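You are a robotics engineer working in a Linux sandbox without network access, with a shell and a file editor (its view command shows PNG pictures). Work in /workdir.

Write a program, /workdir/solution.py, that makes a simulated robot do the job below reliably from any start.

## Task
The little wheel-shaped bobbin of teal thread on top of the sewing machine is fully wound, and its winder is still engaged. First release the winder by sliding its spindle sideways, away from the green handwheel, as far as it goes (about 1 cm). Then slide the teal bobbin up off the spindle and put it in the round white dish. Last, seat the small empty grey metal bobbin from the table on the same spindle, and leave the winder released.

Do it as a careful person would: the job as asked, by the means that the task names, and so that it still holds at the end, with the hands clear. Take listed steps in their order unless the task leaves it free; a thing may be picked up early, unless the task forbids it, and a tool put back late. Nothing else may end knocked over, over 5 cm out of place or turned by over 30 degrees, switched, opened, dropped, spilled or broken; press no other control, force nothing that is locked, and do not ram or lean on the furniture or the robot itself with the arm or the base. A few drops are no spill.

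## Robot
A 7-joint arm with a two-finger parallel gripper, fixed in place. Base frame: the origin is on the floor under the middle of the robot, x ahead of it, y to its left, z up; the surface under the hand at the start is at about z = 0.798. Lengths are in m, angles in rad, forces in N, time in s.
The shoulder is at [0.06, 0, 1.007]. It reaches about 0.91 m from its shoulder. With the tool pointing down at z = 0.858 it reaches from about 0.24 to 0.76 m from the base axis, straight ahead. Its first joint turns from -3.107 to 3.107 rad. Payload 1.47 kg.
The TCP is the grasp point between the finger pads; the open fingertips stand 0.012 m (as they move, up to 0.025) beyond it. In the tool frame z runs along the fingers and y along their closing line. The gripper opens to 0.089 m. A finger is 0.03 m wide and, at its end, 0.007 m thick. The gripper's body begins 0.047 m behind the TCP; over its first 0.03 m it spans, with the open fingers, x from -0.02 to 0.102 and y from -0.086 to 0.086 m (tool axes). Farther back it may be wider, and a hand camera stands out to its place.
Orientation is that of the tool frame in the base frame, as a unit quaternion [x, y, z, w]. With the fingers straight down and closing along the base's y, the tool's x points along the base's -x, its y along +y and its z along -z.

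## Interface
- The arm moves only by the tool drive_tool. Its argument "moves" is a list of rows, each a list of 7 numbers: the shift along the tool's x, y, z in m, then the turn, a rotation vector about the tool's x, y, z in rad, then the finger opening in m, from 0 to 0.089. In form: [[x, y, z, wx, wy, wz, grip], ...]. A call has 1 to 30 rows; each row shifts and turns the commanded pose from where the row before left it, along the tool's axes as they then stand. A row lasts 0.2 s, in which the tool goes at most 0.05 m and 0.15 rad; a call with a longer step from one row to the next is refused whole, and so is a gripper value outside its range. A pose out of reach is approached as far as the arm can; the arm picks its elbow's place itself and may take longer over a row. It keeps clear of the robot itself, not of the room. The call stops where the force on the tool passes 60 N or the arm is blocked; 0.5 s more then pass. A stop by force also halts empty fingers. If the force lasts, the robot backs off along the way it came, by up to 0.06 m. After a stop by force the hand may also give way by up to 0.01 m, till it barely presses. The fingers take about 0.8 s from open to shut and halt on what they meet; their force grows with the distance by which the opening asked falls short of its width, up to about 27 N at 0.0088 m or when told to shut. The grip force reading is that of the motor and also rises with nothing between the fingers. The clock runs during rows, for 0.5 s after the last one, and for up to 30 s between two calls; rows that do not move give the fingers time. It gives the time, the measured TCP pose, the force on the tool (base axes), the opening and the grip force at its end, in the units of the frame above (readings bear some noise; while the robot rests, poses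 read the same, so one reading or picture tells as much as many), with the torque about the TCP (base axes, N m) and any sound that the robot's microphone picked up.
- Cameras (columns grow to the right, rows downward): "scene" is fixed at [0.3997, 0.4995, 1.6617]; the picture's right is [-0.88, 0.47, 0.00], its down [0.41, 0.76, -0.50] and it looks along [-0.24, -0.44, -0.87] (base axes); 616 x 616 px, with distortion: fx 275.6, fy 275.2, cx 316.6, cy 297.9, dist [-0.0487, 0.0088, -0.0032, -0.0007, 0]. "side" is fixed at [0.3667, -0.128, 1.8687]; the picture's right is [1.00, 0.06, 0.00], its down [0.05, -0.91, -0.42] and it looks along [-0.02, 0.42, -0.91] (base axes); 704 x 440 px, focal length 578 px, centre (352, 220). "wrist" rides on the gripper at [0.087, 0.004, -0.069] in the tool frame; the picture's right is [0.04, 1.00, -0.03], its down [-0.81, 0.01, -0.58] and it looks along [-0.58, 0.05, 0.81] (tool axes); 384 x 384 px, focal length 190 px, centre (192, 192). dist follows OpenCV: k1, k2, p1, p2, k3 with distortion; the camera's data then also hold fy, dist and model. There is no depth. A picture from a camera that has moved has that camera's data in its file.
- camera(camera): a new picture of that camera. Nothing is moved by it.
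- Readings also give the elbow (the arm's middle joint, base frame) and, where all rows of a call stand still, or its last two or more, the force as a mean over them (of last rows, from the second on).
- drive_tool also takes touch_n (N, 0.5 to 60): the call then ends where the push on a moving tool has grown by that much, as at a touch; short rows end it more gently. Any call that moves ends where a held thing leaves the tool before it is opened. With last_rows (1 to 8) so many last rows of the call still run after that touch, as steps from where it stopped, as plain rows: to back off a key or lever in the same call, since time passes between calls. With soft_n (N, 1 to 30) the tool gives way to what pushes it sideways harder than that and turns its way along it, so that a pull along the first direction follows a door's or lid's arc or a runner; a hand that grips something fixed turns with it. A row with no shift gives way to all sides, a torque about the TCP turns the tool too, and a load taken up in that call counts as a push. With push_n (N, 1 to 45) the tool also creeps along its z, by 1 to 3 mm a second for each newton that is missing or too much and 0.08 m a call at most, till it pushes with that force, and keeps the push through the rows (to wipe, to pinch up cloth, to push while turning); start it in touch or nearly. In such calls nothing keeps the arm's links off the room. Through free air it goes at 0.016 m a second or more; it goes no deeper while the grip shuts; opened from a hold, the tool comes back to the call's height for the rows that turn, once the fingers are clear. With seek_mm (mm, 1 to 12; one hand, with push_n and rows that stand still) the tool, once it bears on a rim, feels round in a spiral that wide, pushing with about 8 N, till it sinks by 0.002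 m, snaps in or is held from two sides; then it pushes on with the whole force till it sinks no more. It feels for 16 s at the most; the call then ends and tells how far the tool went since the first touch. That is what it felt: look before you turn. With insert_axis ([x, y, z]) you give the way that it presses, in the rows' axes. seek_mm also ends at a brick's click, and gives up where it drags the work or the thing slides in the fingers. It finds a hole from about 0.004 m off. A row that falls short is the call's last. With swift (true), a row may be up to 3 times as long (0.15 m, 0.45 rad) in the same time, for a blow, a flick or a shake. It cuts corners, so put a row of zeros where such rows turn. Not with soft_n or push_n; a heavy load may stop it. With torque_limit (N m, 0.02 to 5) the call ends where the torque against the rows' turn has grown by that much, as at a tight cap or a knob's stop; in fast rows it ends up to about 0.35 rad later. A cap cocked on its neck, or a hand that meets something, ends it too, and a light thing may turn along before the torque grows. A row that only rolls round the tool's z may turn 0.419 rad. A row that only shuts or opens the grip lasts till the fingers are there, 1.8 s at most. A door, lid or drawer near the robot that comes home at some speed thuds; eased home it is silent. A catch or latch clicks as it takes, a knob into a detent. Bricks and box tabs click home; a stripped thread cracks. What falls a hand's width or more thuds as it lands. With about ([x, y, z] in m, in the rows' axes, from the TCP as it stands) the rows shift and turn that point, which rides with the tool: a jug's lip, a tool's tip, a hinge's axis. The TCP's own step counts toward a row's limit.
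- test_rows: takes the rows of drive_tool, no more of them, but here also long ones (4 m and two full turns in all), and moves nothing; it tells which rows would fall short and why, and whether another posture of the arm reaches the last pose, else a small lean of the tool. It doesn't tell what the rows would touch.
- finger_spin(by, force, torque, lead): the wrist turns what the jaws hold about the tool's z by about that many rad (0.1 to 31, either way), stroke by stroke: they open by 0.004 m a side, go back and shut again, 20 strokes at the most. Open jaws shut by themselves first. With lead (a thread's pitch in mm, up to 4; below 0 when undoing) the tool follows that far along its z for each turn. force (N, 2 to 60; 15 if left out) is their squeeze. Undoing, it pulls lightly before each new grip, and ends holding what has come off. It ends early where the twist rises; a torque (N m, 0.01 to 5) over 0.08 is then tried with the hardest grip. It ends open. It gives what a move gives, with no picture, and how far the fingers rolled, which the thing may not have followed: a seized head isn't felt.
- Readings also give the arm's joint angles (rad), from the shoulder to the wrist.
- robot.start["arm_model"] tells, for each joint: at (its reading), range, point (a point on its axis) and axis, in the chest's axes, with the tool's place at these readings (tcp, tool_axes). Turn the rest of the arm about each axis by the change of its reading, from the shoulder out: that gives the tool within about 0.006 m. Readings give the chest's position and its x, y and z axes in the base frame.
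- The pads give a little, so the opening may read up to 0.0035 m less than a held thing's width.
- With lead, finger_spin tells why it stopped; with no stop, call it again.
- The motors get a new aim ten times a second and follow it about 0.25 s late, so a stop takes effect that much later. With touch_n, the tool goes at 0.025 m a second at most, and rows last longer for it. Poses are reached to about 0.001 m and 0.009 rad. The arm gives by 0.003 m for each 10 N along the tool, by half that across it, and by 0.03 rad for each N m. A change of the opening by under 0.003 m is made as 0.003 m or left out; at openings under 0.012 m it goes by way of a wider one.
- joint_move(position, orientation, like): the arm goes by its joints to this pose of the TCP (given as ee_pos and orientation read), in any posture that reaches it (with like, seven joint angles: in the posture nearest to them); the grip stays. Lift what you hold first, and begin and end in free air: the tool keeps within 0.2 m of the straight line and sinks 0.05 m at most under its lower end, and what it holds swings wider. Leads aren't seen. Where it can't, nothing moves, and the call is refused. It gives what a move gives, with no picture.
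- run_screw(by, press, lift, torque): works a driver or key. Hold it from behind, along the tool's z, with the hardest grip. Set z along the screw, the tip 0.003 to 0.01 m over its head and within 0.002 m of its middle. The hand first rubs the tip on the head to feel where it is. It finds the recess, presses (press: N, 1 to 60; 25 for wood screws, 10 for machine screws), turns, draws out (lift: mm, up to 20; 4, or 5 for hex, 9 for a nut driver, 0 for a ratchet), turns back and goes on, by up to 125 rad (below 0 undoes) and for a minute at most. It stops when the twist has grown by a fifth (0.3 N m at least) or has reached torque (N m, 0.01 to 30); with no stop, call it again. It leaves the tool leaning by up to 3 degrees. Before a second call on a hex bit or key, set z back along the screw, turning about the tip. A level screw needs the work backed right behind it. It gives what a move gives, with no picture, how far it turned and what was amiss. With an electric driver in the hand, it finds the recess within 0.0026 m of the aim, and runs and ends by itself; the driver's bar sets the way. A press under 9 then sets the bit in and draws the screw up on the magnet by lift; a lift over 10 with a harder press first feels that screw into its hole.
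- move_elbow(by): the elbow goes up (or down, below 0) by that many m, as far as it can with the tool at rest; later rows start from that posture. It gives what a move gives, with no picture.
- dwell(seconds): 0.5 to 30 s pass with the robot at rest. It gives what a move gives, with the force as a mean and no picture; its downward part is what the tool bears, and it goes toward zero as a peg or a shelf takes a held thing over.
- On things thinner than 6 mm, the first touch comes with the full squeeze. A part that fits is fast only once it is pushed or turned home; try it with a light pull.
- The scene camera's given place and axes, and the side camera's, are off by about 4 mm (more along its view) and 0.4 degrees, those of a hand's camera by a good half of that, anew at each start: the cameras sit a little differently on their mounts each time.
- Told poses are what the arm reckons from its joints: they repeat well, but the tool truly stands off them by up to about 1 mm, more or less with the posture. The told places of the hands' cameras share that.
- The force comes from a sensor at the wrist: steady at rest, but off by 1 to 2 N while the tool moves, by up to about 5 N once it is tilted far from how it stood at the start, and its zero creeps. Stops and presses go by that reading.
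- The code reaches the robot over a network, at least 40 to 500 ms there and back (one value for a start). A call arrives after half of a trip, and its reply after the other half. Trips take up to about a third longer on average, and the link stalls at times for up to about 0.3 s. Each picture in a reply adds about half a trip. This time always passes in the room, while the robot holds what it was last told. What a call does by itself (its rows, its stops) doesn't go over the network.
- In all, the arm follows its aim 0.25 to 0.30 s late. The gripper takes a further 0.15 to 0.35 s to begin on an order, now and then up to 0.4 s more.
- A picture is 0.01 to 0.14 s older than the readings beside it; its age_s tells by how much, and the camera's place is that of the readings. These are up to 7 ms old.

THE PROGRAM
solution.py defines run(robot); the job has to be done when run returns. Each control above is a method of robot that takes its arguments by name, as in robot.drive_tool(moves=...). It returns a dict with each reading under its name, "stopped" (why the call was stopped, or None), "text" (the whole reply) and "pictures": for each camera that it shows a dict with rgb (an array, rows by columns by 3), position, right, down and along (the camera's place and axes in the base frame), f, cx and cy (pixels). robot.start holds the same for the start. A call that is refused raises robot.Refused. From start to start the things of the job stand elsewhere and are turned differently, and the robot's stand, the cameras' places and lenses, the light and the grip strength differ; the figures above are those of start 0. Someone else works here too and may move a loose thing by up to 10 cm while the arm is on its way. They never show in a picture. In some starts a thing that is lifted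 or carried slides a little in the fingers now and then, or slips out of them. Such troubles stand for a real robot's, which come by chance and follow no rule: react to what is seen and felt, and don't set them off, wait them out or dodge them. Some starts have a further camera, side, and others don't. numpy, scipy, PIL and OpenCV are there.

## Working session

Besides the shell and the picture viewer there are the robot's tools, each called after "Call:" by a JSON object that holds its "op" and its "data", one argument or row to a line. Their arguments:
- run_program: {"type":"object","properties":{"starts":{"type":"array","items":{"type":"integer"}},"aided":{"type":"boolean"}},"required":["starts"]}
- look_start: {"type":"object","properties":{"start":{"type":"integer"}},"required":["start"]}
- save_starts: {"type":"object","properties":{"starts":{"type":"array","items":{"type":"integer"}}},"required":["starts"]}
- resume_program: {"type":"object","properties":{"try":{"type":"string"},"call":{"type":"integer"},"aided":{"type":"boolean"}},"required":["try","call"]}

Start 0 reads:
t: 0.0
ee_pos: [0.2466, 0.3044, 1.2575]
orientation: [0.0, 1.0, 0.001, 0.0]
force: [0.0, 0.0, 0.0]
torque: [0.0, 0.0, 0.0]
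opening: 0.0889
finger_force: 0.0
joint angles: [0.979, -0.206, 0.033, 1.395, 0.007, 1.951, -2.128]
elbow: [0.0541, -0.0061, 1.305]
chest position: [-0.0, 0.0001, 1.007]
chest axes: [[1.0, 0.0, 0.0], [0.0, 1.0, 0.0], [0.0, 0.0, 1.0]]
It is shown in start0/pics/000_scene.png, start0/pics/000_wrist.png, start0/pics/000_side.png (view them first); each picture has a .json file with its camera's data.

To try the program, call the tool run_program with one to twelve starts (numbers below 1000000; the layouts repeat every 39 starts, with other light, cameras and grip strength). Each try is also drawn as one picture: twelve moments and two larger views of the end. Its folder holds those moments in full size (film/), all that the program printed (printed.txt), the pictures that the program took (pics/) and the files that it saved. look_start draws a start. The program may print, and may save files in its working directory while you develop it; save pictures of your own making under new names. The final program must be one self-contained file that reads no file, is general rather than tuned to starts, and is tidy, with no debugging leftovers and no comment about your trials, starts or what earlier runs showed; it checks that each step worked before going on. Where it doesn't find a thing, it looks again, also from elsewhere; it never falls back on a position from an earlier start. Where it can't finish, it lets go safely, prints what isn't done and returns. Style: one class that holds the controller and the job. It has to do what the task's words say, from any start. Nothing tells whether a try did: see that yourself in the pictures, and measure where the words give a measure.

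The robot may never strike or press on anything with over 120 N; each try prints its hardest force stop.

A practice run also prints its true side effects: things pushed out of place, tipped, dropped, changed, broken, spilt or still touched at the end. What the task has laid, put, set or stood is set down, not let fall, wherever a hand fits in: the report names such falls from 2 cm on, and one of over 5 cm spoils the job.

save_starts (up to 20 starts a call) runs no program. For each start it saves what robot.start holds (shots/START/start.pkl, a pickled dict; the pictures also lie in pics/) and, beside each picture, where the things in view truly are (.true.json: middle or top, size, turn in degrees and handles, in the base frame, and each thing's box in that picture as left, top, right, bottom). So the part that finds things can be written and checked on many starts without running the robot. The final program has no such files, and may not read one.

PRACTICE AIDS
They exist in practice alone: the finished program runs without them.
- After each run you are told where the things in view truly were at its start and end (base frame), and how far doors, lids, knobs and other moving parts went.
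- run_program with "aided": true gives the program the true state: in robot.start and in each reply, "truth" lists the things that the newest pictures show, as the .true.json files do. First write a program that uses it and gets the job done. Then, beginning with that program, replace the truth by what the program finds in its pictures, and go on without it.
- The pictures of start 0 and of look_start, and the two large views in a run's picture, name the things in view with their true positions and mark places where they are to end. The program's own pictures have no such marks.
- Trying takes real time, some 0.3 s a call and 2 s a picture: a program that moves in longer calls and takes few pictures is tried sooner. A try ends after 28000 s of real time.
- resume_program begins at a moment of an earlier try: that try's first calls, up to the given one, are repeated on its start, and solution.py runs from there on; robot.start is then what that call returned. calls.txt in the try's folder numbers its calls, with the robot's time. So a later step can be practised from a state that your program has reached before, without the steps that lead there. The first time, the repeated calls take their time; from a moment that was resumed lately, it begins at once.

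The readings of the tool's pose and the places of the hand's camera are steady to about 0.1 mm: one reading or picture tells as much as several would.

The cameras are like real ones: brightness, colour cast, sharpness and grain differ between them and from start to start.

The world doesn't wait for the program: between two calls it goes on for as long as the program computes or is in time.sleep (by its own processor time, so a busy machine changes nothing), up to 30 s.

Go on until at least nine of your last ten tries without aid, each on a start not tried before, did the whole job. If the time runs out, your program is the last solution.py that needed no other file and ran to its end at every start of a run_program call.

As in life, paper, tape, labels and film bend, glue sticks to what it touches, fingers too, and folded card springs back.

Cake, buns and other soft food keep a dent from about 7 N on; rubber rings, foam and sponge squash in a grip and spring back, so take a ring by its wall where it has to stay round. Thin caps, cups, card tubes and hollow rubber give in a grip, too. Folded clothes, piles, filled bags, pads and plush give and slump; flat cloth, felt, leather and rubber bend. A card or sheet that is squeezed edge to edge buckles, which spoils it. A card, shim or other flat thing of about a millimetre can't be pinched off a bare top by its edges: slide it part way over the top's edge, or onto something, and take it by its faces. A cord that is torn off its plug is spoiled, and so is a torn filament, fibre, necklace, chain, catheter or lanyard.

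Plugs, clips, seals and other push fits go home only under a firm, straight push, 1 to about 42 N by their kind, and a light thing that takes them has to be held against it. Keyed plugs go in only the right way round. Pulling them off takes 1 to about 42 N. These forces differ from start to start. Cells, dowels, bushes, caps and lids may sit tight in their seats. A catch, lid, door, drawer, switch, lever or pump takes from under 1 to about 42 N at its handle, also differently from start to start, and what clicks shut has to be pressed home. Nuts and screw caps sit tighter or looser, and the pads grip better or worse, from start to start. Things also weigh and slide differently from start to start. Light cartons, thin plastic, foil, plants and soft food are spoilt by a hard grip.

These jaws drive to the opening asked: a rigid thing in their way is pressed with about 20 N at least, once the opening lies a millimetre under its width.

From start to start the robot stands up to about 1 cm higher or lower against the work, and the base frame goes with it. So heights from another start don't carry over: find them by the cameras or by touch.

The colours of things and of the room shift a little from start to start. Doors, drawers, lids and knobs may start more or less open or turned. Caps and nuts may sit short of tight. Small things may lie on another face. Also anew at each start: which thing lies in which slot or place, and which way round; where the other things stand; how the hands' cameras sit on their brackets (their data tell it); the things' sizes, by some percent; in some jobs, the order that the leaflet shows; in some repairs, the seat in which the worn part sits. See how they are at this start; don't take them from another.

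```bash
cd /workdir; ls -laR . | head -50; cat start0/pics/*.json; nproc; free -g; python3 -c "import cv2,scipy,numpy;print(cv2.__version__,scipy.__version__,numpy.__version__)"
```

```text
.:
total 16
drwxr-xr-x  4 agent agent 4096 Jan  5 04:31 .
drwxr-xr-x 22 root  root  4096 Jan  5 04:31 ..
drwxr-xr-x  2 agent agent 4096 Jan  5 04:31 pics
drwxr-xr-x  3 agent agent 4096 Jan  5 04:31 start0

./pics:
total 8
drwxr-xr-x 2 agent agent 4096 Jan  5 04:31 .
drwxr-xr-x 4 agent agent 4096 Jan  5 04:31 ..

./start0:
total 12
drwxr-xr-x 3 agent agent 4096 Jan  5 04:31 .
drwxr-xr-x 4 agent agent 4096 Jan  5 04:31 ..
drwxr-xr-x 2 agent agent 4096 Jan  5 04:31 pics

./start0/pics:
total 1236
drwxr-xr-x 2 agent agent   4096 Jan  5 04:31 .
drwxr-xr-x 3 agent agent   4096 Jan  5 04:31 ..
-rw-r--r-- 1 agent agent    278 Jan  1  1970 000_scene.json
-rw-r--r-- 1 agent agent 497343 Jan  1  1970 000_scene.png
-rw-r--r-- 1 agent agent    197 Jan  1  1970 000_side.json
-rw-r--r-- 1 agent agent 503812 Jan  1  1970 000_side.png
-rw-r--r-- 1 agent agent    197 Jan  1  1970 000_wrist.json
-rw-r--r-- 1 agent agent 234200 Jan  1  1970 000_wrist.png
{"position": [0.3997, 0.4995, 1.6617], "right": [-0.8806, 0.4739, 0.0], "down": [0.4107, 0.7632, -0.4989], "along": [-0.2364, -0.4393, -0.8667], "f": 275.6, "cx": 316.6, "cy": 297.9, "fy": 275.2, "dist": [-0.0487, 0.0088, -0.0032, -0.0007, 0], "model": "radial", "age_s": 0.021}{"position": [0.3667, -0.128, 1.8687], "right": [0.9984, 0.0557, 0.0], "down": [0.0507, -0.9078, -0.4163], "along": [-0.0232, 0.4156, -0.9092], "f": 577.7, "cx": 352.0, "cy": 220.0, "age_s": 0.031}{"position": [0.1588, 0.3083, 1.3261], "right": [-0.0395, 0.9987, 0.0318], "down": [0.8112, 0.0135, 0.5846], "along": [0.5833, 0.0489, -0.8107], "f": 190.0, "cx": 192.0, "cy": 192.0, "age_s":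 0.04}2
               total        used        free      shared  buff/cache   available
Mem:               3           0           3           0           0           3
Swap:              0           0           0
4.12.0 1.16.1 2.3.5
```

View /workdir/start0/pics/000_scene.png

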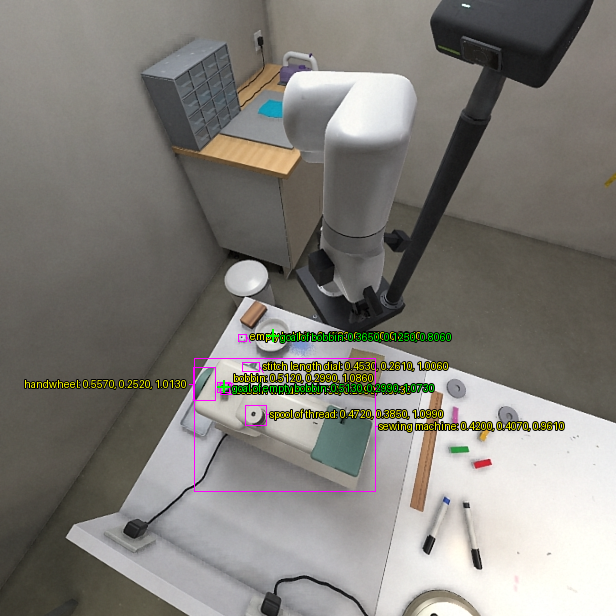

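View /workdir/start0/pics/000_wrist.png

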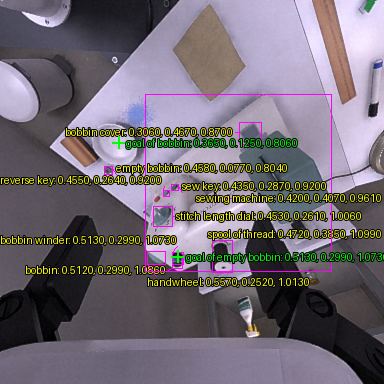

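View /workdir/start0/pics/000_side.png

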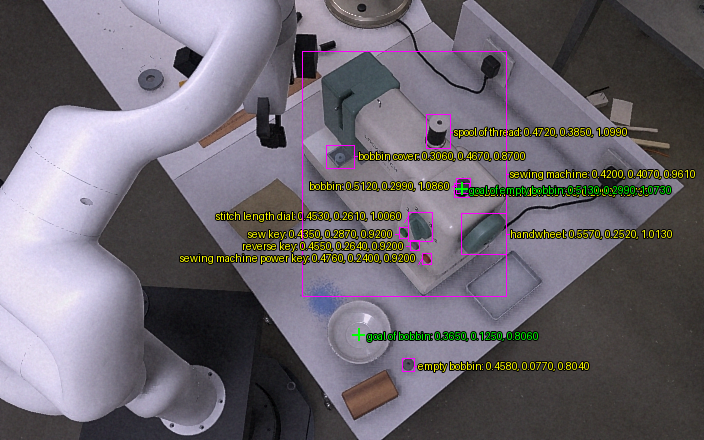

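Call:
{"op": "save_starts", "data": {
  "starts": [0,1,2,3,4,5,6,7,8,9,10,11,12,13,14,15,16,17,18,19]
}}

```text
shots/0: start.pkl, pics/000_scene.true.json, pics/000_wrist.true.json, pics/000_side.true.json
shots/1: start.pkl, pics/000_scene.true.json, pics/000_wrist.true.json, pics/000_side.true.json
shots/2: start.pkl, pics/000_scene.true.json, pics/000_wrist.true.json, pics/000_side.true.json
shots/3: start.pkl, pics/000_scene.true.json, pics/000_wrist.true.json, pics/000_side.true.json
shots/4: start.pkl, pics/000_scene.true.json, pics/000_wrist.true.json, pics/000_side.true.json
shots/5: start.pkl, pics/000_scene.true.json, pics/000_wrist.true.json, pics/000_side.true.json
shots/6: start.pkl, pics/000_scene.true.json, pics/000_wrist.true.json, pics/000_side.true.json
shots/7: start.pkl, pics/000_scene.true.json, pics/000_wrist.true.json, pics/000_side.true.json
shots/8: start.pkl, pics/000_scene.true.json, pics/000_wrist.true.json, pics/000_side.true.json
shots/9: start.pkl, pics/000_scene.true.json, pics/000_wrist.true.json, pics/000_side.true.json
shots/10: start.pkl, pics/000_scene.true.json, pics/000_wrist.true.json, pics/000_side.true.json
shots/11: start.pkl, pics/000_scene.true.json, pics/000_wrist.true.json, pics/000_side.true.json
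shots/12: start.pkl, pics/000_scene.true.json, pics/000_wrist.true.json, pics/000_side.true.json
shots/13: start.pkl, pics/000_scene.true.json, pics/000_wrist.true.json, pics/000_side.true.json
shots/14: start.pkl, pics/000_scene.true.json, pics/000_wrist.true.json, pics/000_side.true.json
shots/15: start.pkl, pics/000_scene.true.json, pics/000_wrist.true.json, pics/000_side.true.json
shots/16: start.pkl, pics/000_scene.true.json, pics/000_wrist.true.json, pics/000_side.true.json
shots/17: start.pkl, pics/000_scene.true.json, pics/000_wrist.true.json, pics/000_side.true.json
shots/18: start.pkl, pics/000_scene.true.json, pics/000_wrist.true.json, pics/000_side.true.json
shots/19: start.pkl, pics/000_scene.true.json, pics/000_wrist.true.json, pics/000_side.true.json
```

```bash
cd /workdir; ls shots/0 shots/0/pics; for c in scene wrist side; do cat shots/0/pics/000_$c.true.json; echo; done; python3 -c "
import pickle
d=pickle.load(open('shots/0/start.pkl','rb'))
for k,v in d.items():
    if k!='pictures': print(k,v)
for k,v in d['pictures'].items():
    print(k,{a:(b.shape if a=='rgb' else b) for a,b in v.items()})
"
```

```text
shots/0:
pics
start.pkl

shots/0/pics:
000_scene.json
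000_scene.png
000_scene.true.json
000_side.json
000_side.png
000_side.true.json
000_wrist.json
000_wrist.png
000_wrist.true.json
{"time_s": 0.0, "things": [{"name": "bobbin winder", "centre": [0.513, 0.299, 1.073], "handles": [[0.513, 0.299, 1.081]], "moves": "slides", "axis": [0.65, -0.76, 0.0], "now": 0.012, "shut_open": [0.0, 0.012], "box": [220, 383, 231, 394]}, {"name": "bobbin", "centre": [0.512, 0.299, 1.086], "size": [0.021, 0.021, 0.012], "yaw": -49.0, "tilt": 7, "foot_top_z": [1.079, 1.093], "box": [217, 382, 229, 392]}, {"name": "sorting dish", "top": [0.365, 0.125, 0.806], "size": [0.057, 0.057], "yaw": -144.0}, {"name": "empty bobbin", "centre": [0.458, 0.077, 0.804], "size": [0.021, 0.021, 0.012], "yaw": 87.0, "tilt": 0, "foot_top_z": [0.798, 0.81], "box": [238, 334, 246, 341]}, {"name": "bobbin winder spindle", "top": [0.513, 0.299, 1.073], "size": [0.024, 0.024], "yaw": -49.0}, {"name": "spool of thread", "centre": [0.472, 0.385, 1.099], "size": [0.031, 0.031, 0.05], "yaw": -49.0, "tilt": 0, "foot_top_z": [1.074, 1.124], "box": [245, 405, 266, 425]}, {"name": "stitch length dial", "centre": [0.453, 0.261, 1.006], "handles": [[0.448, 0.257, 1.006]], "moves": "turns", "axis": [0.76, 0.65, 0.0], "pivot": [0.458, 0.265, 1.006], "now": -30.0, "shut_open": [-90.0, 90.0], "box": [242, 362, 259, 371]}, {"name": "sew key", "centre": [0.435, 0.287, 0.92], "handles": [[0.433, 0.285, 0.92]], "moves": "slides", "axis": [0.76, 0.65, 0.0], "now": -0.0, "shut_open": [0.0, 0.003]}, {"name": "sewing machine", "centre": [0.42, 0.407, 0.961], "size": [0.39, 0.17, 0.326], "yaw": -49.0, "tilt": 0, "foot_top_z": [0.798, 1.124], "box": [194, 358, 375, 491]}, {"name": "reverse key", "centre": [0.455, 0.264, 0.92], "handles": [[0.453, 0.262, 0.92]], "moves": "slides", "axis": [0.76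, 0.65, 0.0], "now": -0.0, "shut_open": [0.0, 0.003]}, {"name": "handwheel", "centre": [0.557, 0.252, 1.013], "handles": [[0.558, 0.251, 1.013]], "moves": "turns", "axis": [0.65, -0.76, 0.0], "pivot": [0.549, 0.261, 1.013], "now": -0.0, "shut_open": [0.0, 360.0], "box": [193, 367, 215, 400]}, {"name": "sewing machine power key", "centre": [0.476, 0.24, 0.92], "handles": [[0.473, 0.238, 0.92]], "moves": "slides", "axis": [0.76, 0.65, 0.0], "now": -0.0, "shut_open": [0.0, 0.003]}, {"name": "bobbin cover", "centre": [0.306, 0.467, 0.87], "handles": [[0.295, 0.458, 0.872]], "moves": "slides", "axis": [-0.76, -0.65, 0.0], "now": 0.0, "shut_open": [0.0, 0.038]}]}
{"time_s": 0.0, "things": [{"name": "bobbin winder", "centre": [0.513, 0.299, 1.073], "handles": [[0.513, 0.299, 1.081]], "moves": "slides", "axis": [0.65, -0.76, 0.0], "now": 0.012, "shut_open": [0.0, 0.012], "box": [172, 252, 183, 264]}, {"name": "bobbin", "centre": [0.512, 0.299, 1.086], "size": [0.021, 0.021, 0.012], "yaw": -49.0, "tilt": 7, "foot_top_z": [1.079, 1.093], "box": [172, 256, 182, 268]}, {"name": "sorting dish", "top": [0.365, 0.125, 0.806], "size": [0.057, 0.057], "yaw": -144.0}, {"name": "empty bobbin", "centre": [0.458, 0.077, 0.804], "size": [0.021, 0.021, 0.012], "yaw": 87.0, "tilt": 0, "foot_top_z": [0.798, 0.81], "box": [104, 166, 112, 174]}, {"name": "bobbin winder spindle", "top": [0.513, 0.299, 1.073], "size": [0.024, 0.024], "yaw": -49.0}, {"name": "spool of thread", "centre": [0.472, 0.385, 1.099], "size": [0.031, 0.031, 0.05], "yaw": -49.0, "tilt": 0, "foot_top_z": [1.074, 1.124], "box": [212, 240, 232, 272]}, {"name": "stitch length dial", "centre": [0.453, 0.261, 1.006], "handles": [[0.448, 0.257, 1.006]], "moves": "turns", "axis": [0.76, 0.65, 0.0], "pivot": [0.458, 0.265, 1.006], "now":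 -30.0, "shut_open": [-90.0, 90.0], "box": [153, 206, 172, 226]}, {"name": "sew key", "centre": [0.435, 0.287, 0.92], "handles": [[0.433, 0.285, 0.92]], "moves": "slides", "axis": [0.76, 0.65, 0.0], "now": -0.0, "shut_open": [0.0, 0.003], "box": [171, 184, 178, 190]}, {"name": "sewing machine", "centre": [0.42, 0.407, 0.961], "size": [0.39, 0.17, 0.326], "yaw": -49.0, "tilt": 0, "foot_top_z": [0.798, 1.124], "box": [145, 94, 331, 271]}, {"name": "reverse key", "centre": [0.455, 0.264, 0.92], "handles": [[0.453, 0.262, 0.92]], "moves": "slides", "axis": [0.76, 0.65, 0.0], "now": -0.0, "shut_open": [0.0, 0.003], "box": [163, 190, 169, 196]}, {"name": "handwheel", "centre": [0.557, 0.252, 1.013], "handles": [[0.558, 0.251, 1.013]], "moves": "turns", "axis": [0.65, -0.76, 0.0], "pivot": [0.549, 0.261, 1.013], "now": -0.0, "shut_open": [0.0, 360.0], "box": [147, 251, 165, 264]}, {"name": "sewing machine power key", "centre": [0.476, 0.24, 0.92], "handles": [[0.473, 0.238, 0.92]], "moves": "slides", "axis": [0.76, 0.65, 0.0], "now": -0.0, "shut_open": [0.0, 0.003]}, {"name": "bobbin cover", "centre": [0.306, 0.467, 0.87], "handles": [[0.295, 0.458, 0.872]], "moves": "slides", "axis": [-0.76, -0.65, 0.0], "now": 0.0, "shut_open": [0.0, 0.038], "box": [239, 122, 261, 144]}]}
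{"time_s": 0.0, "things": [{"name": "bobbin winder", "centre": [0.513, 0.299, 1.073], "handles": [[0.513, 0.299, 1.081]], "moves": "slides", "axis": [0.65, -0.76, 0.0], "now": 0.012, "shut_open": [0.0, 0.012], "box": [454, 183, 469, 197]}, {"name": "bobbin", "centre": [0.512, 0.299, 1.086], "size": [0.021, 0.021, 0.012], "yaw": -49.0, "tilt": 7, "foot_top_z": [1.079, 1.093], "box": [456, 178, 470, 193]}, {"name": "sorting dish", "top": [0.365, 0.125, 0.806], "size": [0.057, 0.057], "yaw": -144.0}, {"name": "empty bobbin", "centre": [0.458, 0.077, 0.804], "size": [0.021, 0.021, 0.012], "yaw": 87.0, "tilt": 0, "foot_top_z": [0.798, 0.81], "box": [402, 358, 414, 371]}, {"name": "bobbin winder spindle", "top": [0.513, 0.299, 1.073], "size": [0.024, 0.024], "yaw": -49.0}, {"name": "spool of thread", "centre": [0.472, 0.385, 1.099], "size": [0.031, 0.031, 0.05], "yaw": -49.0, "tilt": 0, "foot_top_z": [1.074, 1.124], "box": [426, 114, 450, 148]}, {"name": "stitch length dial", "centre": [0.453, 0.261, 1.006], "handles": [[0.448, 0.257, 1.006]], "moves": "turns", "axis": [0.76, 0.65, 0.0], "pivot": [0.458, 0.265, 1.006], "now": -30.0, "shut_open": [-90.0, 90.0], "box": [408, 212, 432, 241]}, {"name": "sew key", "centre": [0.435, 0.287, 0.92], "handles": [[0.433, 0.285, 0.92]], "moves": "slides", "axis": [0.76, 0.65, 0.0], "now": -0.0, "shut_open": [0.0, 0.003], "box": [399, 227, 408, 238]}, {"name": "sewing machine", "centre": [0.42, 0.407, 0.961], "size": [0.39, 0.17, 0.326], "yaw": -49.0, "tilt": 0, "foot_top_z": [0.798, 1.124], "box": [302, 51, 506, 296]}, {"name": "reverse key", "centre": [0.455, 0.264, 0.92], "handles": [[0.453, 0.262, 0.92]], "moves": "slides", "axis": [0.76, 0.65, 0.0], "now": -0.0, "shut_open": [0.0, 0.003], "box": [410, 240, 419, 250]}, {"name": "handwheel",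 "centre": [0.557, 0.252, 1.013], "handles": [[0.558, 0.251, 1.013]], "moves": "turns", "axis": [0.65, -0.76, 0.0], "pivot": [0.549, 0.261, 1.013], "now": -0.0, "shut_open": [0.0, 360.0], "box": [461, 213, 506, 254]}, {"name": "sewing machine power key", "centre": [0.476, 0.24, 0.92], "handles": [[0.473, 0.238, 0.92]], "moves": "slides", "axis": [0.76, 0.65, 0.0], "now": -0.0, "shut_open": [0.0, 0.003], "box": [422, 253, 431, 264]}, {"name": "bobbin cover", "centre": [0.306, 0.467, 0.87], "handles": [[0.295, 0.458, 0.872]], "moves": "slides", "axis": [-0.76, -0.65, 0.0], "now": 0.0, "shut_open": [0.0, 0.038], "box": [326, 145, 354, 168]}]}
stopped None
text t: 0.0
ee_pos: [0.2466, 0.3044, 1.2575]
orientation: [0.0, 1.0, 0.001, 0.0]
force: [0.0, 0.0, 0.0]
torque: [0.0, 0.0, 0.0]
opening: 0.0889
finger_force: 0.0
joint angles: [0.979, -0.206, 0.033, 1.395, 0.007, 1.951, -2.128]
elbow: [0.0541, -0.0061, 1.305]
chest position: [-0.0, 0.0001, 1.007]
chest axes: [[1.0, 0.0, 0.0], [0.0, 1.0, 0.0], [0.0, 0.0, 1.0]]
t 0.0
ee_pos [0.2466, 0.3044, 1.2575]
orientation [0.0, 1.0, 0.001, 0.0]
force [0.0, 0.0, 0.0]
torque [0.0, 0.0, 0.0]
opening 0.0889
finger_force 0.0
joint angles [0.979, -0.206, 0.033, 1.395, 0.007, 1.951, -2.128]
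elbow [0.0541, -0.0061, 1.305]
chest position [-0.0, 0.0001, 1.007]
chest axes [[1.0, 0.0, 0.0], [0.0, 1.0, 0.0], [0.0, 0.0, 1.0]]
arm_model {'at': [0.97896, -0.20543, 0.03264, 1.39399, 0.00768, 1.9518, -2.12756], 'range': [[-3.05433, 3.05433], [-2.02458, 2.05949], [-3.05433, 3.05433], [-0.05236, 3.15905], [-3.05433, 3.05433], [-1.65806, 3.10669], [-3.05433, 3.05433]], 'point': [[0.06, 0.0, 0.0], [0.06, 0.0, 0.0], [0.0267, -0.0496, 0.2868], [0.0539, -0.006, 0.2975], [0.2062, 0.2395, 0.4972], [0.2062, 0.2395, 0.4972], [0.2464, 0.3041, 0.4003]], 'axis': [[0.0, 0.0, 1.0], [-0.8299, 0.5579, 0.0], [-0.1138, -0.1693, 0.979], [-0.8473, 0.531, -0.0067], [0.4906, 0.7875, 0.3729], [-0.8488, 0.5286, 0.0004], [0.0003, 0.0013, -1.0]], 'slides': [False, False, False, False, False, False, False], 'tcp': [0.2464, 0.3043, 0.2505], 'tool_axes': [[-1.0, 0.0002, -0.0003], [0.0002, 1.0, 0.0013], [0.0003, 0.0013, -1.0]]}
scene {'position': array([0.3997, 0.4995, 1.6617]), 'right': array([-0.8806,  0.4739,  0.    ]), 'down': array([ 0.4107,  0.7632, -0.4989]), 'along': array([-0.2364, -0.4393, -0.8667]), 'f': 275.6, 'cx': 316.6, 'cy': 297.9, 'fy': 275.2, 'dist': array([-0.0487,  0.0088, -0.0032, -0.0007,  0.    ]), 'model': 'radial', 'age_s': 0.021, 'rgb': (616, 616, 3)}
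wrist {'position': array([0.1588, 0.3083, 1.3261]), 'right': array([-0.0395,  0.9987,  0.0318]), 'down': array([0.8112, 0.0135, 0.5846]), 'along': array([ 0.5833,  0.0489, -0.8107]), 'f': 190.0, 'cx': 192.0, 'cy': 192.0, 'age_s': 0.04, 'rgb': (384, 384, 3)}
side {'position': array([ 0.3667, -0.128 ,  1.8687]), 'right': array([0.9984, 0.0557, 0.    ]), 'down': array([ 0.0507, -0.9078, -0.4163]), 'along': array([-0.0232,  0.4156, -0.9092]), 'f': 577.7, 'cx': 352.0, 'cy': 220.0, 'age_s': 0.031, 'rgb': (440, 704, 3)}
```

Call:
{"op": "save_starts", "data": {
  "starts": [20,21,22,23,24,25,26]
}}

```text
shots/20: start.pkl, pics/000_scene.true.json, pics/000_wrist.true.json, pics/000_side.true.json
shots/21: start.pkl, pics/000_scene.true.json, pics/000_wrist.true.json, pics/000_side.true.json
shots/22: start.pkl, pics/000_scene.true.json, pics/000_wrist.true.json, pics/000_side.true.json
shots/23: start.pkl, pics/000_scene.true.json, pics/000_wrist.true.json, pics/000_side.true.json
shots/24: start.pkl, pics/000_scene.true.json, pics/000_wrist.true.json, pics/000_side.true.json
shots/25: start.pkl, pics/000_scene.true.json, pics/000_wrist.true.json, pics/000_side.true.json
shots/26: start.pkl, pics/000_scene.true.json, pics/000_wrist.true.json, pics/000_side.true.json
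```

```bash
cd /workdir; mkdir -p dev; cat > dev/common.py <<'E'
import pickle, json, glob, os, numpy as np, cv2
def load(s):
    d=pickle.load(open(f'/workdir/shots/{s}/start.pkl','rb'))
    T={}
    for f in glob.glob(f'/workdir/shots/{s}/pics/*.true.json'):
        for t in json.load(open(f))['things']: T[t['name']]=t
    return d,T
def starts():
    return sorted(int(x) for x in os.listdir('/workdir/shots'))
E
cd dev; python3 -c "
from common import *
for s in starts():
    d,T=load(s)
    g=lambda n,k: T.get(n,{}).get(k)
    print(s,list(d['pictures']),d['ee_pos'],d['orientation'],'scene',d['pictures']['scene']['position'],d['pictures']['scene']['f'],d['pictures']['scene']['rgb'].shape, d['pictures']['wrist']['f'])
    print('   M',g('sewing machine','centre'),g('sewing machine','size'),g('sewing machine','yaw'),'B',g('bobbin','centre'),g('bobbin','size'),g('bobbin','tilt'),'W',g('bobbin winder','centre'),g('bobbin winder','now'))
    print('   E',g('empty bobbin','centre'),g('empty bobbin','size'),g('empty bobbin','tilt'),'D',g('sorting dish','top'),g('sorting dish','size'), 'S',g('spool of thread','centre'), 'H',g('handwheel','centre'), set(T)-{'bobbin winder','bobbin','sorting dish','empty bobbin','bobbin winder spindle','spool of thread','stitch length dial','sew key','sewing machine','reverse key','handwheel','sewing machine power key','bobbin cover'})
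"
```

```text
0 ['scene', 'wrist', 'side'] [0.2466, 0.3044, 1.2575] [0.0, 1.0, 0.001, 0.0] scene [0.3997 0.4995 1.6617] 275.6 (616, 616, 3) 190.0
   M [0.42, 0.407, 0.961] [0.39, 0.17, 0.326] -49.0 B [0.512, 0.299, 1.086] [0.021, 0.021, 0.012] 7 W [0.513, 0.299, 1.073] 0.012
   E [0.458, 0.077, 0.804] [0.021, 0.021, 0.012] 0 D [0.365, 0.125, 0.806] [0.057, 0.057] S [0.472, 0.385, 1.099] H [0.557, 0.252, 1.013] set()
1 ['scene', 'wrist', 'side'] [0.2843, 0.1477, 1.2885] [0.001, 1.0, 0.0, 0.0] scene [0.0508 0.4996 1.5118] 346.0 (616, 616, 3) 192.4
   M None None None B [0.481, 0.34, 1.096] [0.021, 0.021, 0.012] 7 W [0.481, 0.34, 1.084] 0.012
   E [0.418, 0.115, 0.815] [0.021, 0.021, 0.012] 0 D [0.244, 0.286, 0.816] [0.063, 0.063] S [0.437, 0.425, 1.11] H [0.527, 0.294, 1.024] {'take-up lever'}
2 ['scene', 'wrist', 'side'] [0.2279, 0.3164, 1.2545] [0.0, 1.0, 0.0, 0.001] scene [0.3997 0.6494 1.6571] 317.3 (616, 616, 3) 191.3
   M [0.433, 0.473, 0.958] [0.39, 0.17, 0.326] -46.0 B [0.53, 0.37, 1.083] [0.021, 0.021, 0.012] 7 W [0.531, 0.37, 1.07] 0.012
   E [0.416, 0.202, 0.801] [0.021, 0.021, 0.012] 0 D None [0.125, 0.122, 0.035] S [0.485, 0.454, 1.097] H [0.578, 0.325, 1.01] {'take-up lever'}
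3 ['scene', 'wrist', 'side'] [0.219, 0.3252, 1.2634] [0.001, 1.0, 0.001, 0.0] scene [0.4    0.4999 1.666 ] 313.9 (616, 616, 3) 216.8
   M [0.425, 0.432, 0.968] [0.39, 0.17, 0.326] -46.0 B [0.523, 0.33, 1.093] [0.021, 0.021, 0.012] 7 W [0.523, 0.33, 1.079] 0.012
   E [0.475, 0.138, 0.81] [0.021, 0.021, 0.012] 0 D [0.371, 0.219, 0.811] [0.056, 0.056] S [0.477, 0.413, 1.106] H [0.571, 0.285, 1.02] set()
4 ['scene', 'wrist', 'side'] [0.2754, 0.1629, 1.3073] [0.0, 1.0, 0.001, 0.001] scene [0.4002 0.4993 1.6581] 290.4 (616, 616, 3) 238.0
   M None None None B [0.494, 0.313, 1.082] [0.021, 0.021, 0.012] 7 W [0.494, 0.313, 1.069] 0.012
   E [0.369, 0.161, 0.801] [0.021, 0.021, 0.012] 0 D [0.269, 0.237, 0.802] [0.061, 0.061] S [0.457, 0.401, 1.096] H [0.536, 0.264, 1.01] {'take-up lever'}
5 ['scene', 'wrist', 'side'] [0.2677, -0.2851, 1.261] [-0.001, 1.0, 0.0, 0.0] scene [0.0503 0.499  1.5045] 316.2 (616, 616, 3) 201.7
   M None None None B [0.627, -0.095, 1.09] [0.021, 0.021, 0.012] 7 W [0.627, -0.095, 1.077] 0.012
   E [0.458, -0.199, 0.808] [0.021, 0.021, 0.012] 0 D [0.433, -0.041, 0.809] [0.057, 0.057] S None H None set()
6 ['scene', 'wrist', 'side'] [0.2695, 0.2844, 1.2608] [0.001, 1.0, 0.0, 0.0] scene [0.0506 0.4995 1.5051] 321.1 (616, 616, 3) 189.8
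   M [0.379, 0.451, 0.965] [0.39, 0.17, 0.326] -44.0 B [0.481, 0.352, 1.089] [0.021, 0.021, 0.012] 7 W [0.481, 0.352, 1.076] 0.012
   E [0.289, 0.133, 0.808] [0.021, 0.021, 0.012] 0 D None [0.119, 0.116, 0.038] S [0.432, 0.434, 1.103] H [0.53, 0.309, 1.017] {'take-up lever'}
7 ['scene', 'wrist', 'side'] [0.1532, 0.2814, 1.2596] [0.0, 1.0, -0.001, 0.0] scene [0.4001 0.4992 1.6633] 257.1 (616, 616, 3) 205.3
   M [0.354, 0.478, 0.964] [0.39, 0.17, 0.326] -46.0 B [0.453, 0.377, 1.088] [0.021, 0.021, 0.012] 6 W [0.453, 0.377, 1.076] 0.012
   E [0.415, 0.161, 0.807] [0.021, 0.021, 0.012] 0 D [0.222, 0.313, 0.808] [0.058, 0.058] S [0.407, 0.46, 1.103] H [0.501, 0.332, 1.016] {'take-up lever'}
8 ['scene', 'wrist', 'side'] [0.3352, 0.1719, 1.2492] [0.0, 1.0, 0.0, 0.0] scene [0.0506 0.4992 1.6539] 317.1 (616, 616, 3) 210.4
   M None None None B [0.436, 0.414, 1.078] [0.021, 0.021, 0.012] 7 W [0.436, 0.414, 1.065] 0.012
   E [0.372, 0.217, 0.796] [0.021, 0.021, 0.012] 0 D [0.236, 0.243, 0.798] [0.063, 0.063] S [0.379, 0.49, 1.091] H [0.489, 0.376, 1.005] {'take-up lever', 'felt dusting block'}
9 ['scene', 'wrist', 'side'] [0.317, -0.0447, 1.2856] [0.0, 1.0, -0.001, 0.001] scene [ 0.2203 -0.649   1.4921] 273.2 (616, 616, 3) 199.8
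   M None None None B [0.481, 0.37, 1.077] [0.021, 0.021, 0.012] 6 W [0.481, 0.369, 1.065] 0.012
   E [0.333, 0.136, 0.796] [0.021, 0.021, 0.012] 0 D [0.283, 0.292, 0.797] [0.061, 0.061] S None H None set()
10 ['scene', 'wrist', 'side'] [0.2989, 0.1158, 1.2551] [0.0, 1.0, 0.0, 0.0] scene [0.0505 0.4993 1.4995] 313.0 (616, 616, 3) 224.8
   M None None None B [0.529, 0.317, 1.084] [0.021, 0.021, 0.012] 7 W [0.529, 0.317, 1.071] 0.012
   E [0.485, 0.078, 0.802] [0.021, 0.021, 0.012] 0 D None [0.112, 0.11, 0.038] S [0.483, 0.4, 1.097] H [0.577, 0.272, 1.011] {'take-up lever'}
11 ['scene', 'wrist', 'side'] [0.3919, 0.0011, 1.2493] [0.0, 1.0, 0.001, 0.0] scene [0.0508 0.4995 1.4922] 332.1 (616, 616, 3) 212.4
   M None None None B [0.488, 0.339, 1.077] [0.021, 0.021, 0.012] 6 W [0.488, 0.339, 1.065] 0.012
   E [0.39, 0.159, 0.796] [0.021, 0.021, 0.012] 0 D [0.225, 0.262, 0.797] [0.062, 0.062] S None H [0.532, 0.291, 1.005] set()
12 ['scene', 'wrist', 'side'] [0.2337, 0.3136, 1.2837] [0.0, 1.0, -0.001, 0.0] scene [0.0507 0.4992 1.5035] 301.4 (616, 616, 3) 200.0
   M [0.478, 0.387, 0.964] [0.39, 0.17, 0.326] -51.0 B [0.566, 0.276, 1.089] [0.021, 0.021, 0.012] 7 W [0.567, 0.276, 1.076] 0.012
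   E [0.539, 0.068, 0.807] [0.021, 0.021, 0.012] 0 D [0.338, 0.156, 0.808] [0.055, 0.055] S [0.529, 0.364, 1.103] H None {'take-up lever'}
13 ['scene', 'wrist', 'side'] [0.3116, 0.0747, 1.3133] [0.001, 1.0, 0.001, 0.0] scene [0.0502 0.6493 1.6614] 295.0 (616, 616, 3) 192.2
   M None None None B [0.524, 0.305, 1.085] [0.021, 0.021, 0.012] 7 W [0.524, 0.305, 1.072] 0.012
   E [0.392, 0.161, 0.804] [0.021, 0.021, 0.012] 0 D [0.279, 0.203, 0.805] [0.062, 0.062] S [0.486, 0.393, 1.099] H [0.567, 0.256, 1.013] set()
14 ['scene', 'wrist', 'side'] [0.356, 0.1627, 1.2578] [0.0, 1.0, 0.0, 0.002] scene [0.2207 0.6494 1.5015] 320.7 (616, 616, 3) 197.8
   M None None None B [0.473, 0.392, 1.086] [0.021, 0.021, 0.012] 6 W [0.473, 0.392, 1.073] 0.012
   E [0.51, 0.171, 0.804] [0.021, 0.021, 0.012] 0 D [0.252, 0.283, 0.806] [0.062, 0.062] S [0.42, 0.471, 1.1] H [0.524, 0.352, 1.013] {'take-up lever', 'felt dusting block'}
15 ['scene', 'wrist', 'side'] [0.1564, 0.2795, 1.2666] [0.0, 1.0, 0.0, 0.0] scene [ 0.3998 -0.6488  1.5109] 370.5 (616, 616, 3) 218.1
   M None None None B [0.516, 0.356, 1.095] [0.021, 0.021, 0.012] 6 W [0.516, 0.356, 1.082] 0.012
   E [0.468, 0.14, 0.813] [0.021, 0.021, 0.012] 0 D [0.326, 0.3, 0.815] [0.058, 0.058] S [0.474, 0.441, 1.109] H None set()
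16 ['scene', 'wrist', 'side'] [0.1579, 0.2785, 1.2828] [-0.001, 1.0, -0.001, -0.001] scene [0.0504 0.4993 1.4987] 272.9 (616, 616, 3) 224.8
   M [0.295, 0.507, 0.96] [0.39, 0.17, 0.326] -40.0 B [0.405, 0.417, 1.084] [0.021, 0.021, 0.012] 7 W [0.405, 0.417, 1.072] 0.012
   E [0.247, 0.276, 0.803] [0.021, 0.021, 0.012] 0 D [0.186, 0.357, 0.804] [0.058, 0.058] S [0.35, 0.494, 1.098] H [0.457, 0.377, 1.012] {'take-up lever'}
17 ['scene', 'wrist', 'side'] [0.3866, 0.059, 1.2525] [0.001, 1.0, -0.001, 0.002] scene [0.2207 0.4997 1.6554] 345.0 (616, 616, 3) 198.1
   M None None None B [0.456, 0.481, 1.08] [0.021, 0.021, 0.012] 6 W [0.456, 0.481, 1.068] 0.012
   E [0.336, 0.243, 0.799] [0.021, 0.021, 0.012] 0 D [0.236, 0.371, 0.8] [0.061, 0.061] S None H None set()
18 ['scene', 'wrist', 'side'] [0.3197, -0.0069, 1.3031] [0.0, 1.0, -0.001, 0.0] scene [0.0508 0.4995 1.664 ] 333.1 (616, 616, 3) 239.3
   M None None None B [0.513, 0.41, 1.088] [0.021, 0.021, 0.012] 7 W [0.513, 0.41, 1.075] 0.012
   E [0.453, 0.237, 0.806] [0.021, 0.021, 0.012] 0 D [0.277, 0.273, 0.808] [0.061, 0.061] S None H None set()
19 ['scene', 'wrist', 'side'] [0.1212, 0.2967, 1.2688] [0.0, 1.0, 0.0, 0.0] scene [ 0.3996 -0.649   1.6742] 312.7 (616, 616, 3) 226.8
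   M None None None B [0.566, 0.313, 1.098] [0.021, 0.021, 0.012] 7 W [0.566, 0.313, 1.084] 0.012
   E [0.484, 0.105, 0.816] [0.021, 0.021, 0.012] 0 D [0.282, 0.212, 0.818] [0.057, 0.057] S [0.524, 0.399, 1.111] H None set()
20 ['scene', 'wrist', 'side'] [0.3019, 0.2233, 1.249] [0.0, 1.0, 0.0, 0.0] scene [0.0508 0.6492 1.4937] 342.9 (616, 616, 3) 219.8
   M [0.429, 0.456, 0.953] [0.39, 0.17, 0.326] -47.0 B [0.526, 0.353, 1.077] [0.021, 0.021, 0.012] 7 W [0.526, 0.353, 1.065] 0.012
   E [0.453, 0.213, 0.796] [0.021, 0.021, 0.012] 0 D None [0.116, 0.113, 0.037] S [0.482, 0.437, 1.091] H [0.573, 0.307, 1.005] {'take-up lever'}
21 ['scene', 'wrist', 'side'] [0.2933, 0.1286, 1.3002] [0.0, 1.0, 0.0, 0.0] scene [0.051  0.4995 1.5102] 321.5 (616, 616, 3) 206.6
   M None None None B [0.656, -0.028, 1.095] [0.021, 0.021, 0.012] 7 W [0.656, -0.028, 1.082] 0.012
   E [0.378, -0.013, 0.813] [0.021, 0.021, 0.012] 0 D [0.48, 0.114, 0.814] [0.056, 0.056] S [0.677, 0.065, 1.109] H None set()
22 ['scene', 'wrist', 'side'] [0.2782, 0.2759, 1.2538] [0.001, 1.0, 0.0, 0.001] scene [0.2197 0.6494 1.6586] 289.8 (616, 616, 3) 214.3
   M None None None B [0.067, 0.657, 1.083] [0.021, 0.021, 0.012] 7 W [0.067, 0.657, 1.07] 0.012
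   E [0.228, 0.477, 0.801] [0.021, 0.021, 0.012] 0 D [0.002, 0.434, 0.803] [0.059, 0.059] S None H None set()
23 ['scene', 'wrist', 'side'] [0.187, 0.3438, 1.2529] [0.0, 1.0, 0.0, 0.0] scene [ 0.4002 -0.6489  1.4973] 256.1 (616, 616, 3) 207.4
   M [0.358, 0.513, 0.957] [0.39, 0.17, 0.326] -43.0 B [0.462, 0.416, 1.081] [0.021, 0.021, 0.012] 7 W [0.463, 0.416, 1.068] 0.012
   E [0.405, 0.223, 0.8] [0.021, 0.021, 0.012] 0 D [0.242, 0.272, 0.801] [0.057, 0.057] S [0.412, 0.497, 1.095] H [0.512, 0.374, 1.009] {'take-up lever'}
24 ['scene', 'wrist', 'side'] [0.1261, 0.3706, 1.2496] [0.0, 1.0, 0.0, 0.0] scene [0.3996 0.4996 1.6531] 371.0 (616, 616, 3) 196.1
   M None None None B [0.513, 0.319, 1.078] [0.021, 0.021, 0.012] 7 W [0.513, 0.319, 1.065] 0.012
   E [0.506, 0.094, 0.797] [0.021, 0.021, 0.012] 0 D [0.298, 0.208, 0.798] [0.059, 0.059] S [0.466, 0.402, 1.092] H None {'take-up lever'}
25 ['scene', 'wrist', 'side'] [0.2902, -0.2626, 1.2583] [0.001, 1.0, 0.001, -0.001] scene [ 0.0508 -0.4998  1.5014] 371.6 (616, 616, 3) 237.1
   M None None None B [0.594, -0.208, 1.087] [0.021, 0.021, 0.012] 6 W [0.594, -0.208, 1.074] 0.012
   E [0.37, -0.257, 0.806] [0.021, 0.021, 0.012] 0 D [0.374, -0.133, 0.806] [0.057, 0.057] S [0.628, -0.119, 1.101] H [0.59, -0.273, 1.015] {'felt dusting block'}
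26 ['scene', 'wrist', 'side'] [0.1781, 0.2666, 1.3176] [-0.001, 1.0, 0.0, 0.0] scene [ 0.3998 -0.4991  1.6576] 326.6 (616, 616, 3) 232.5
   M None None None B [0.559, 0.264, 1.083] [0.021, 0.021, 0.012] 7 W [0.559, 0.264, 1.071] 0.012
   E [0.484, 0.091, 0.802] [0.021, 0.021, 0.012] 0 D [0.34, 0.16, 0.803] [0.062, 0.062] S [0.521, 0.352, 1.097] H None set()
```

```bash
cd /workdir/dev; python3 -c "
from common import *
for cam,sz in (('scene',(400,400)),('wrist',(384,384)),('side',(528,330))):
    ims=[]
    for s in starts():
        d,T=load(s)
        im=cv2.resize(d['pictures'][cam]['rgb'][:,:,::-1],sz,interpolation=cv2.INTER_AREA).copy()
        cv2.putText(im,str(s),(5,25),0,0.8,(0,255,255),2)
        ims.append(im)
    n=4 if cam!='side' else 3
    per=12
    for k in range(0,len(ims),per):
        sub=ims[k:k+per]
        while len(sub)%n: sub.append(np.zeros_like(ims[0]))
        cv2.imwrite(f'm_{cam}_{k//per}.png',np.vstack([np.hstack(sub[i:i+n]) for i in range(0,len(sub),n)]))
"; ls
```

```text
common.py
m_scene_0.png
m_scene_1.png
m_scene_2.png
m_side_0.png
m_side_1.png
m_side_2.png
m_wrist_0.png
m_wrist_1.png
m_wrist_2.png
```

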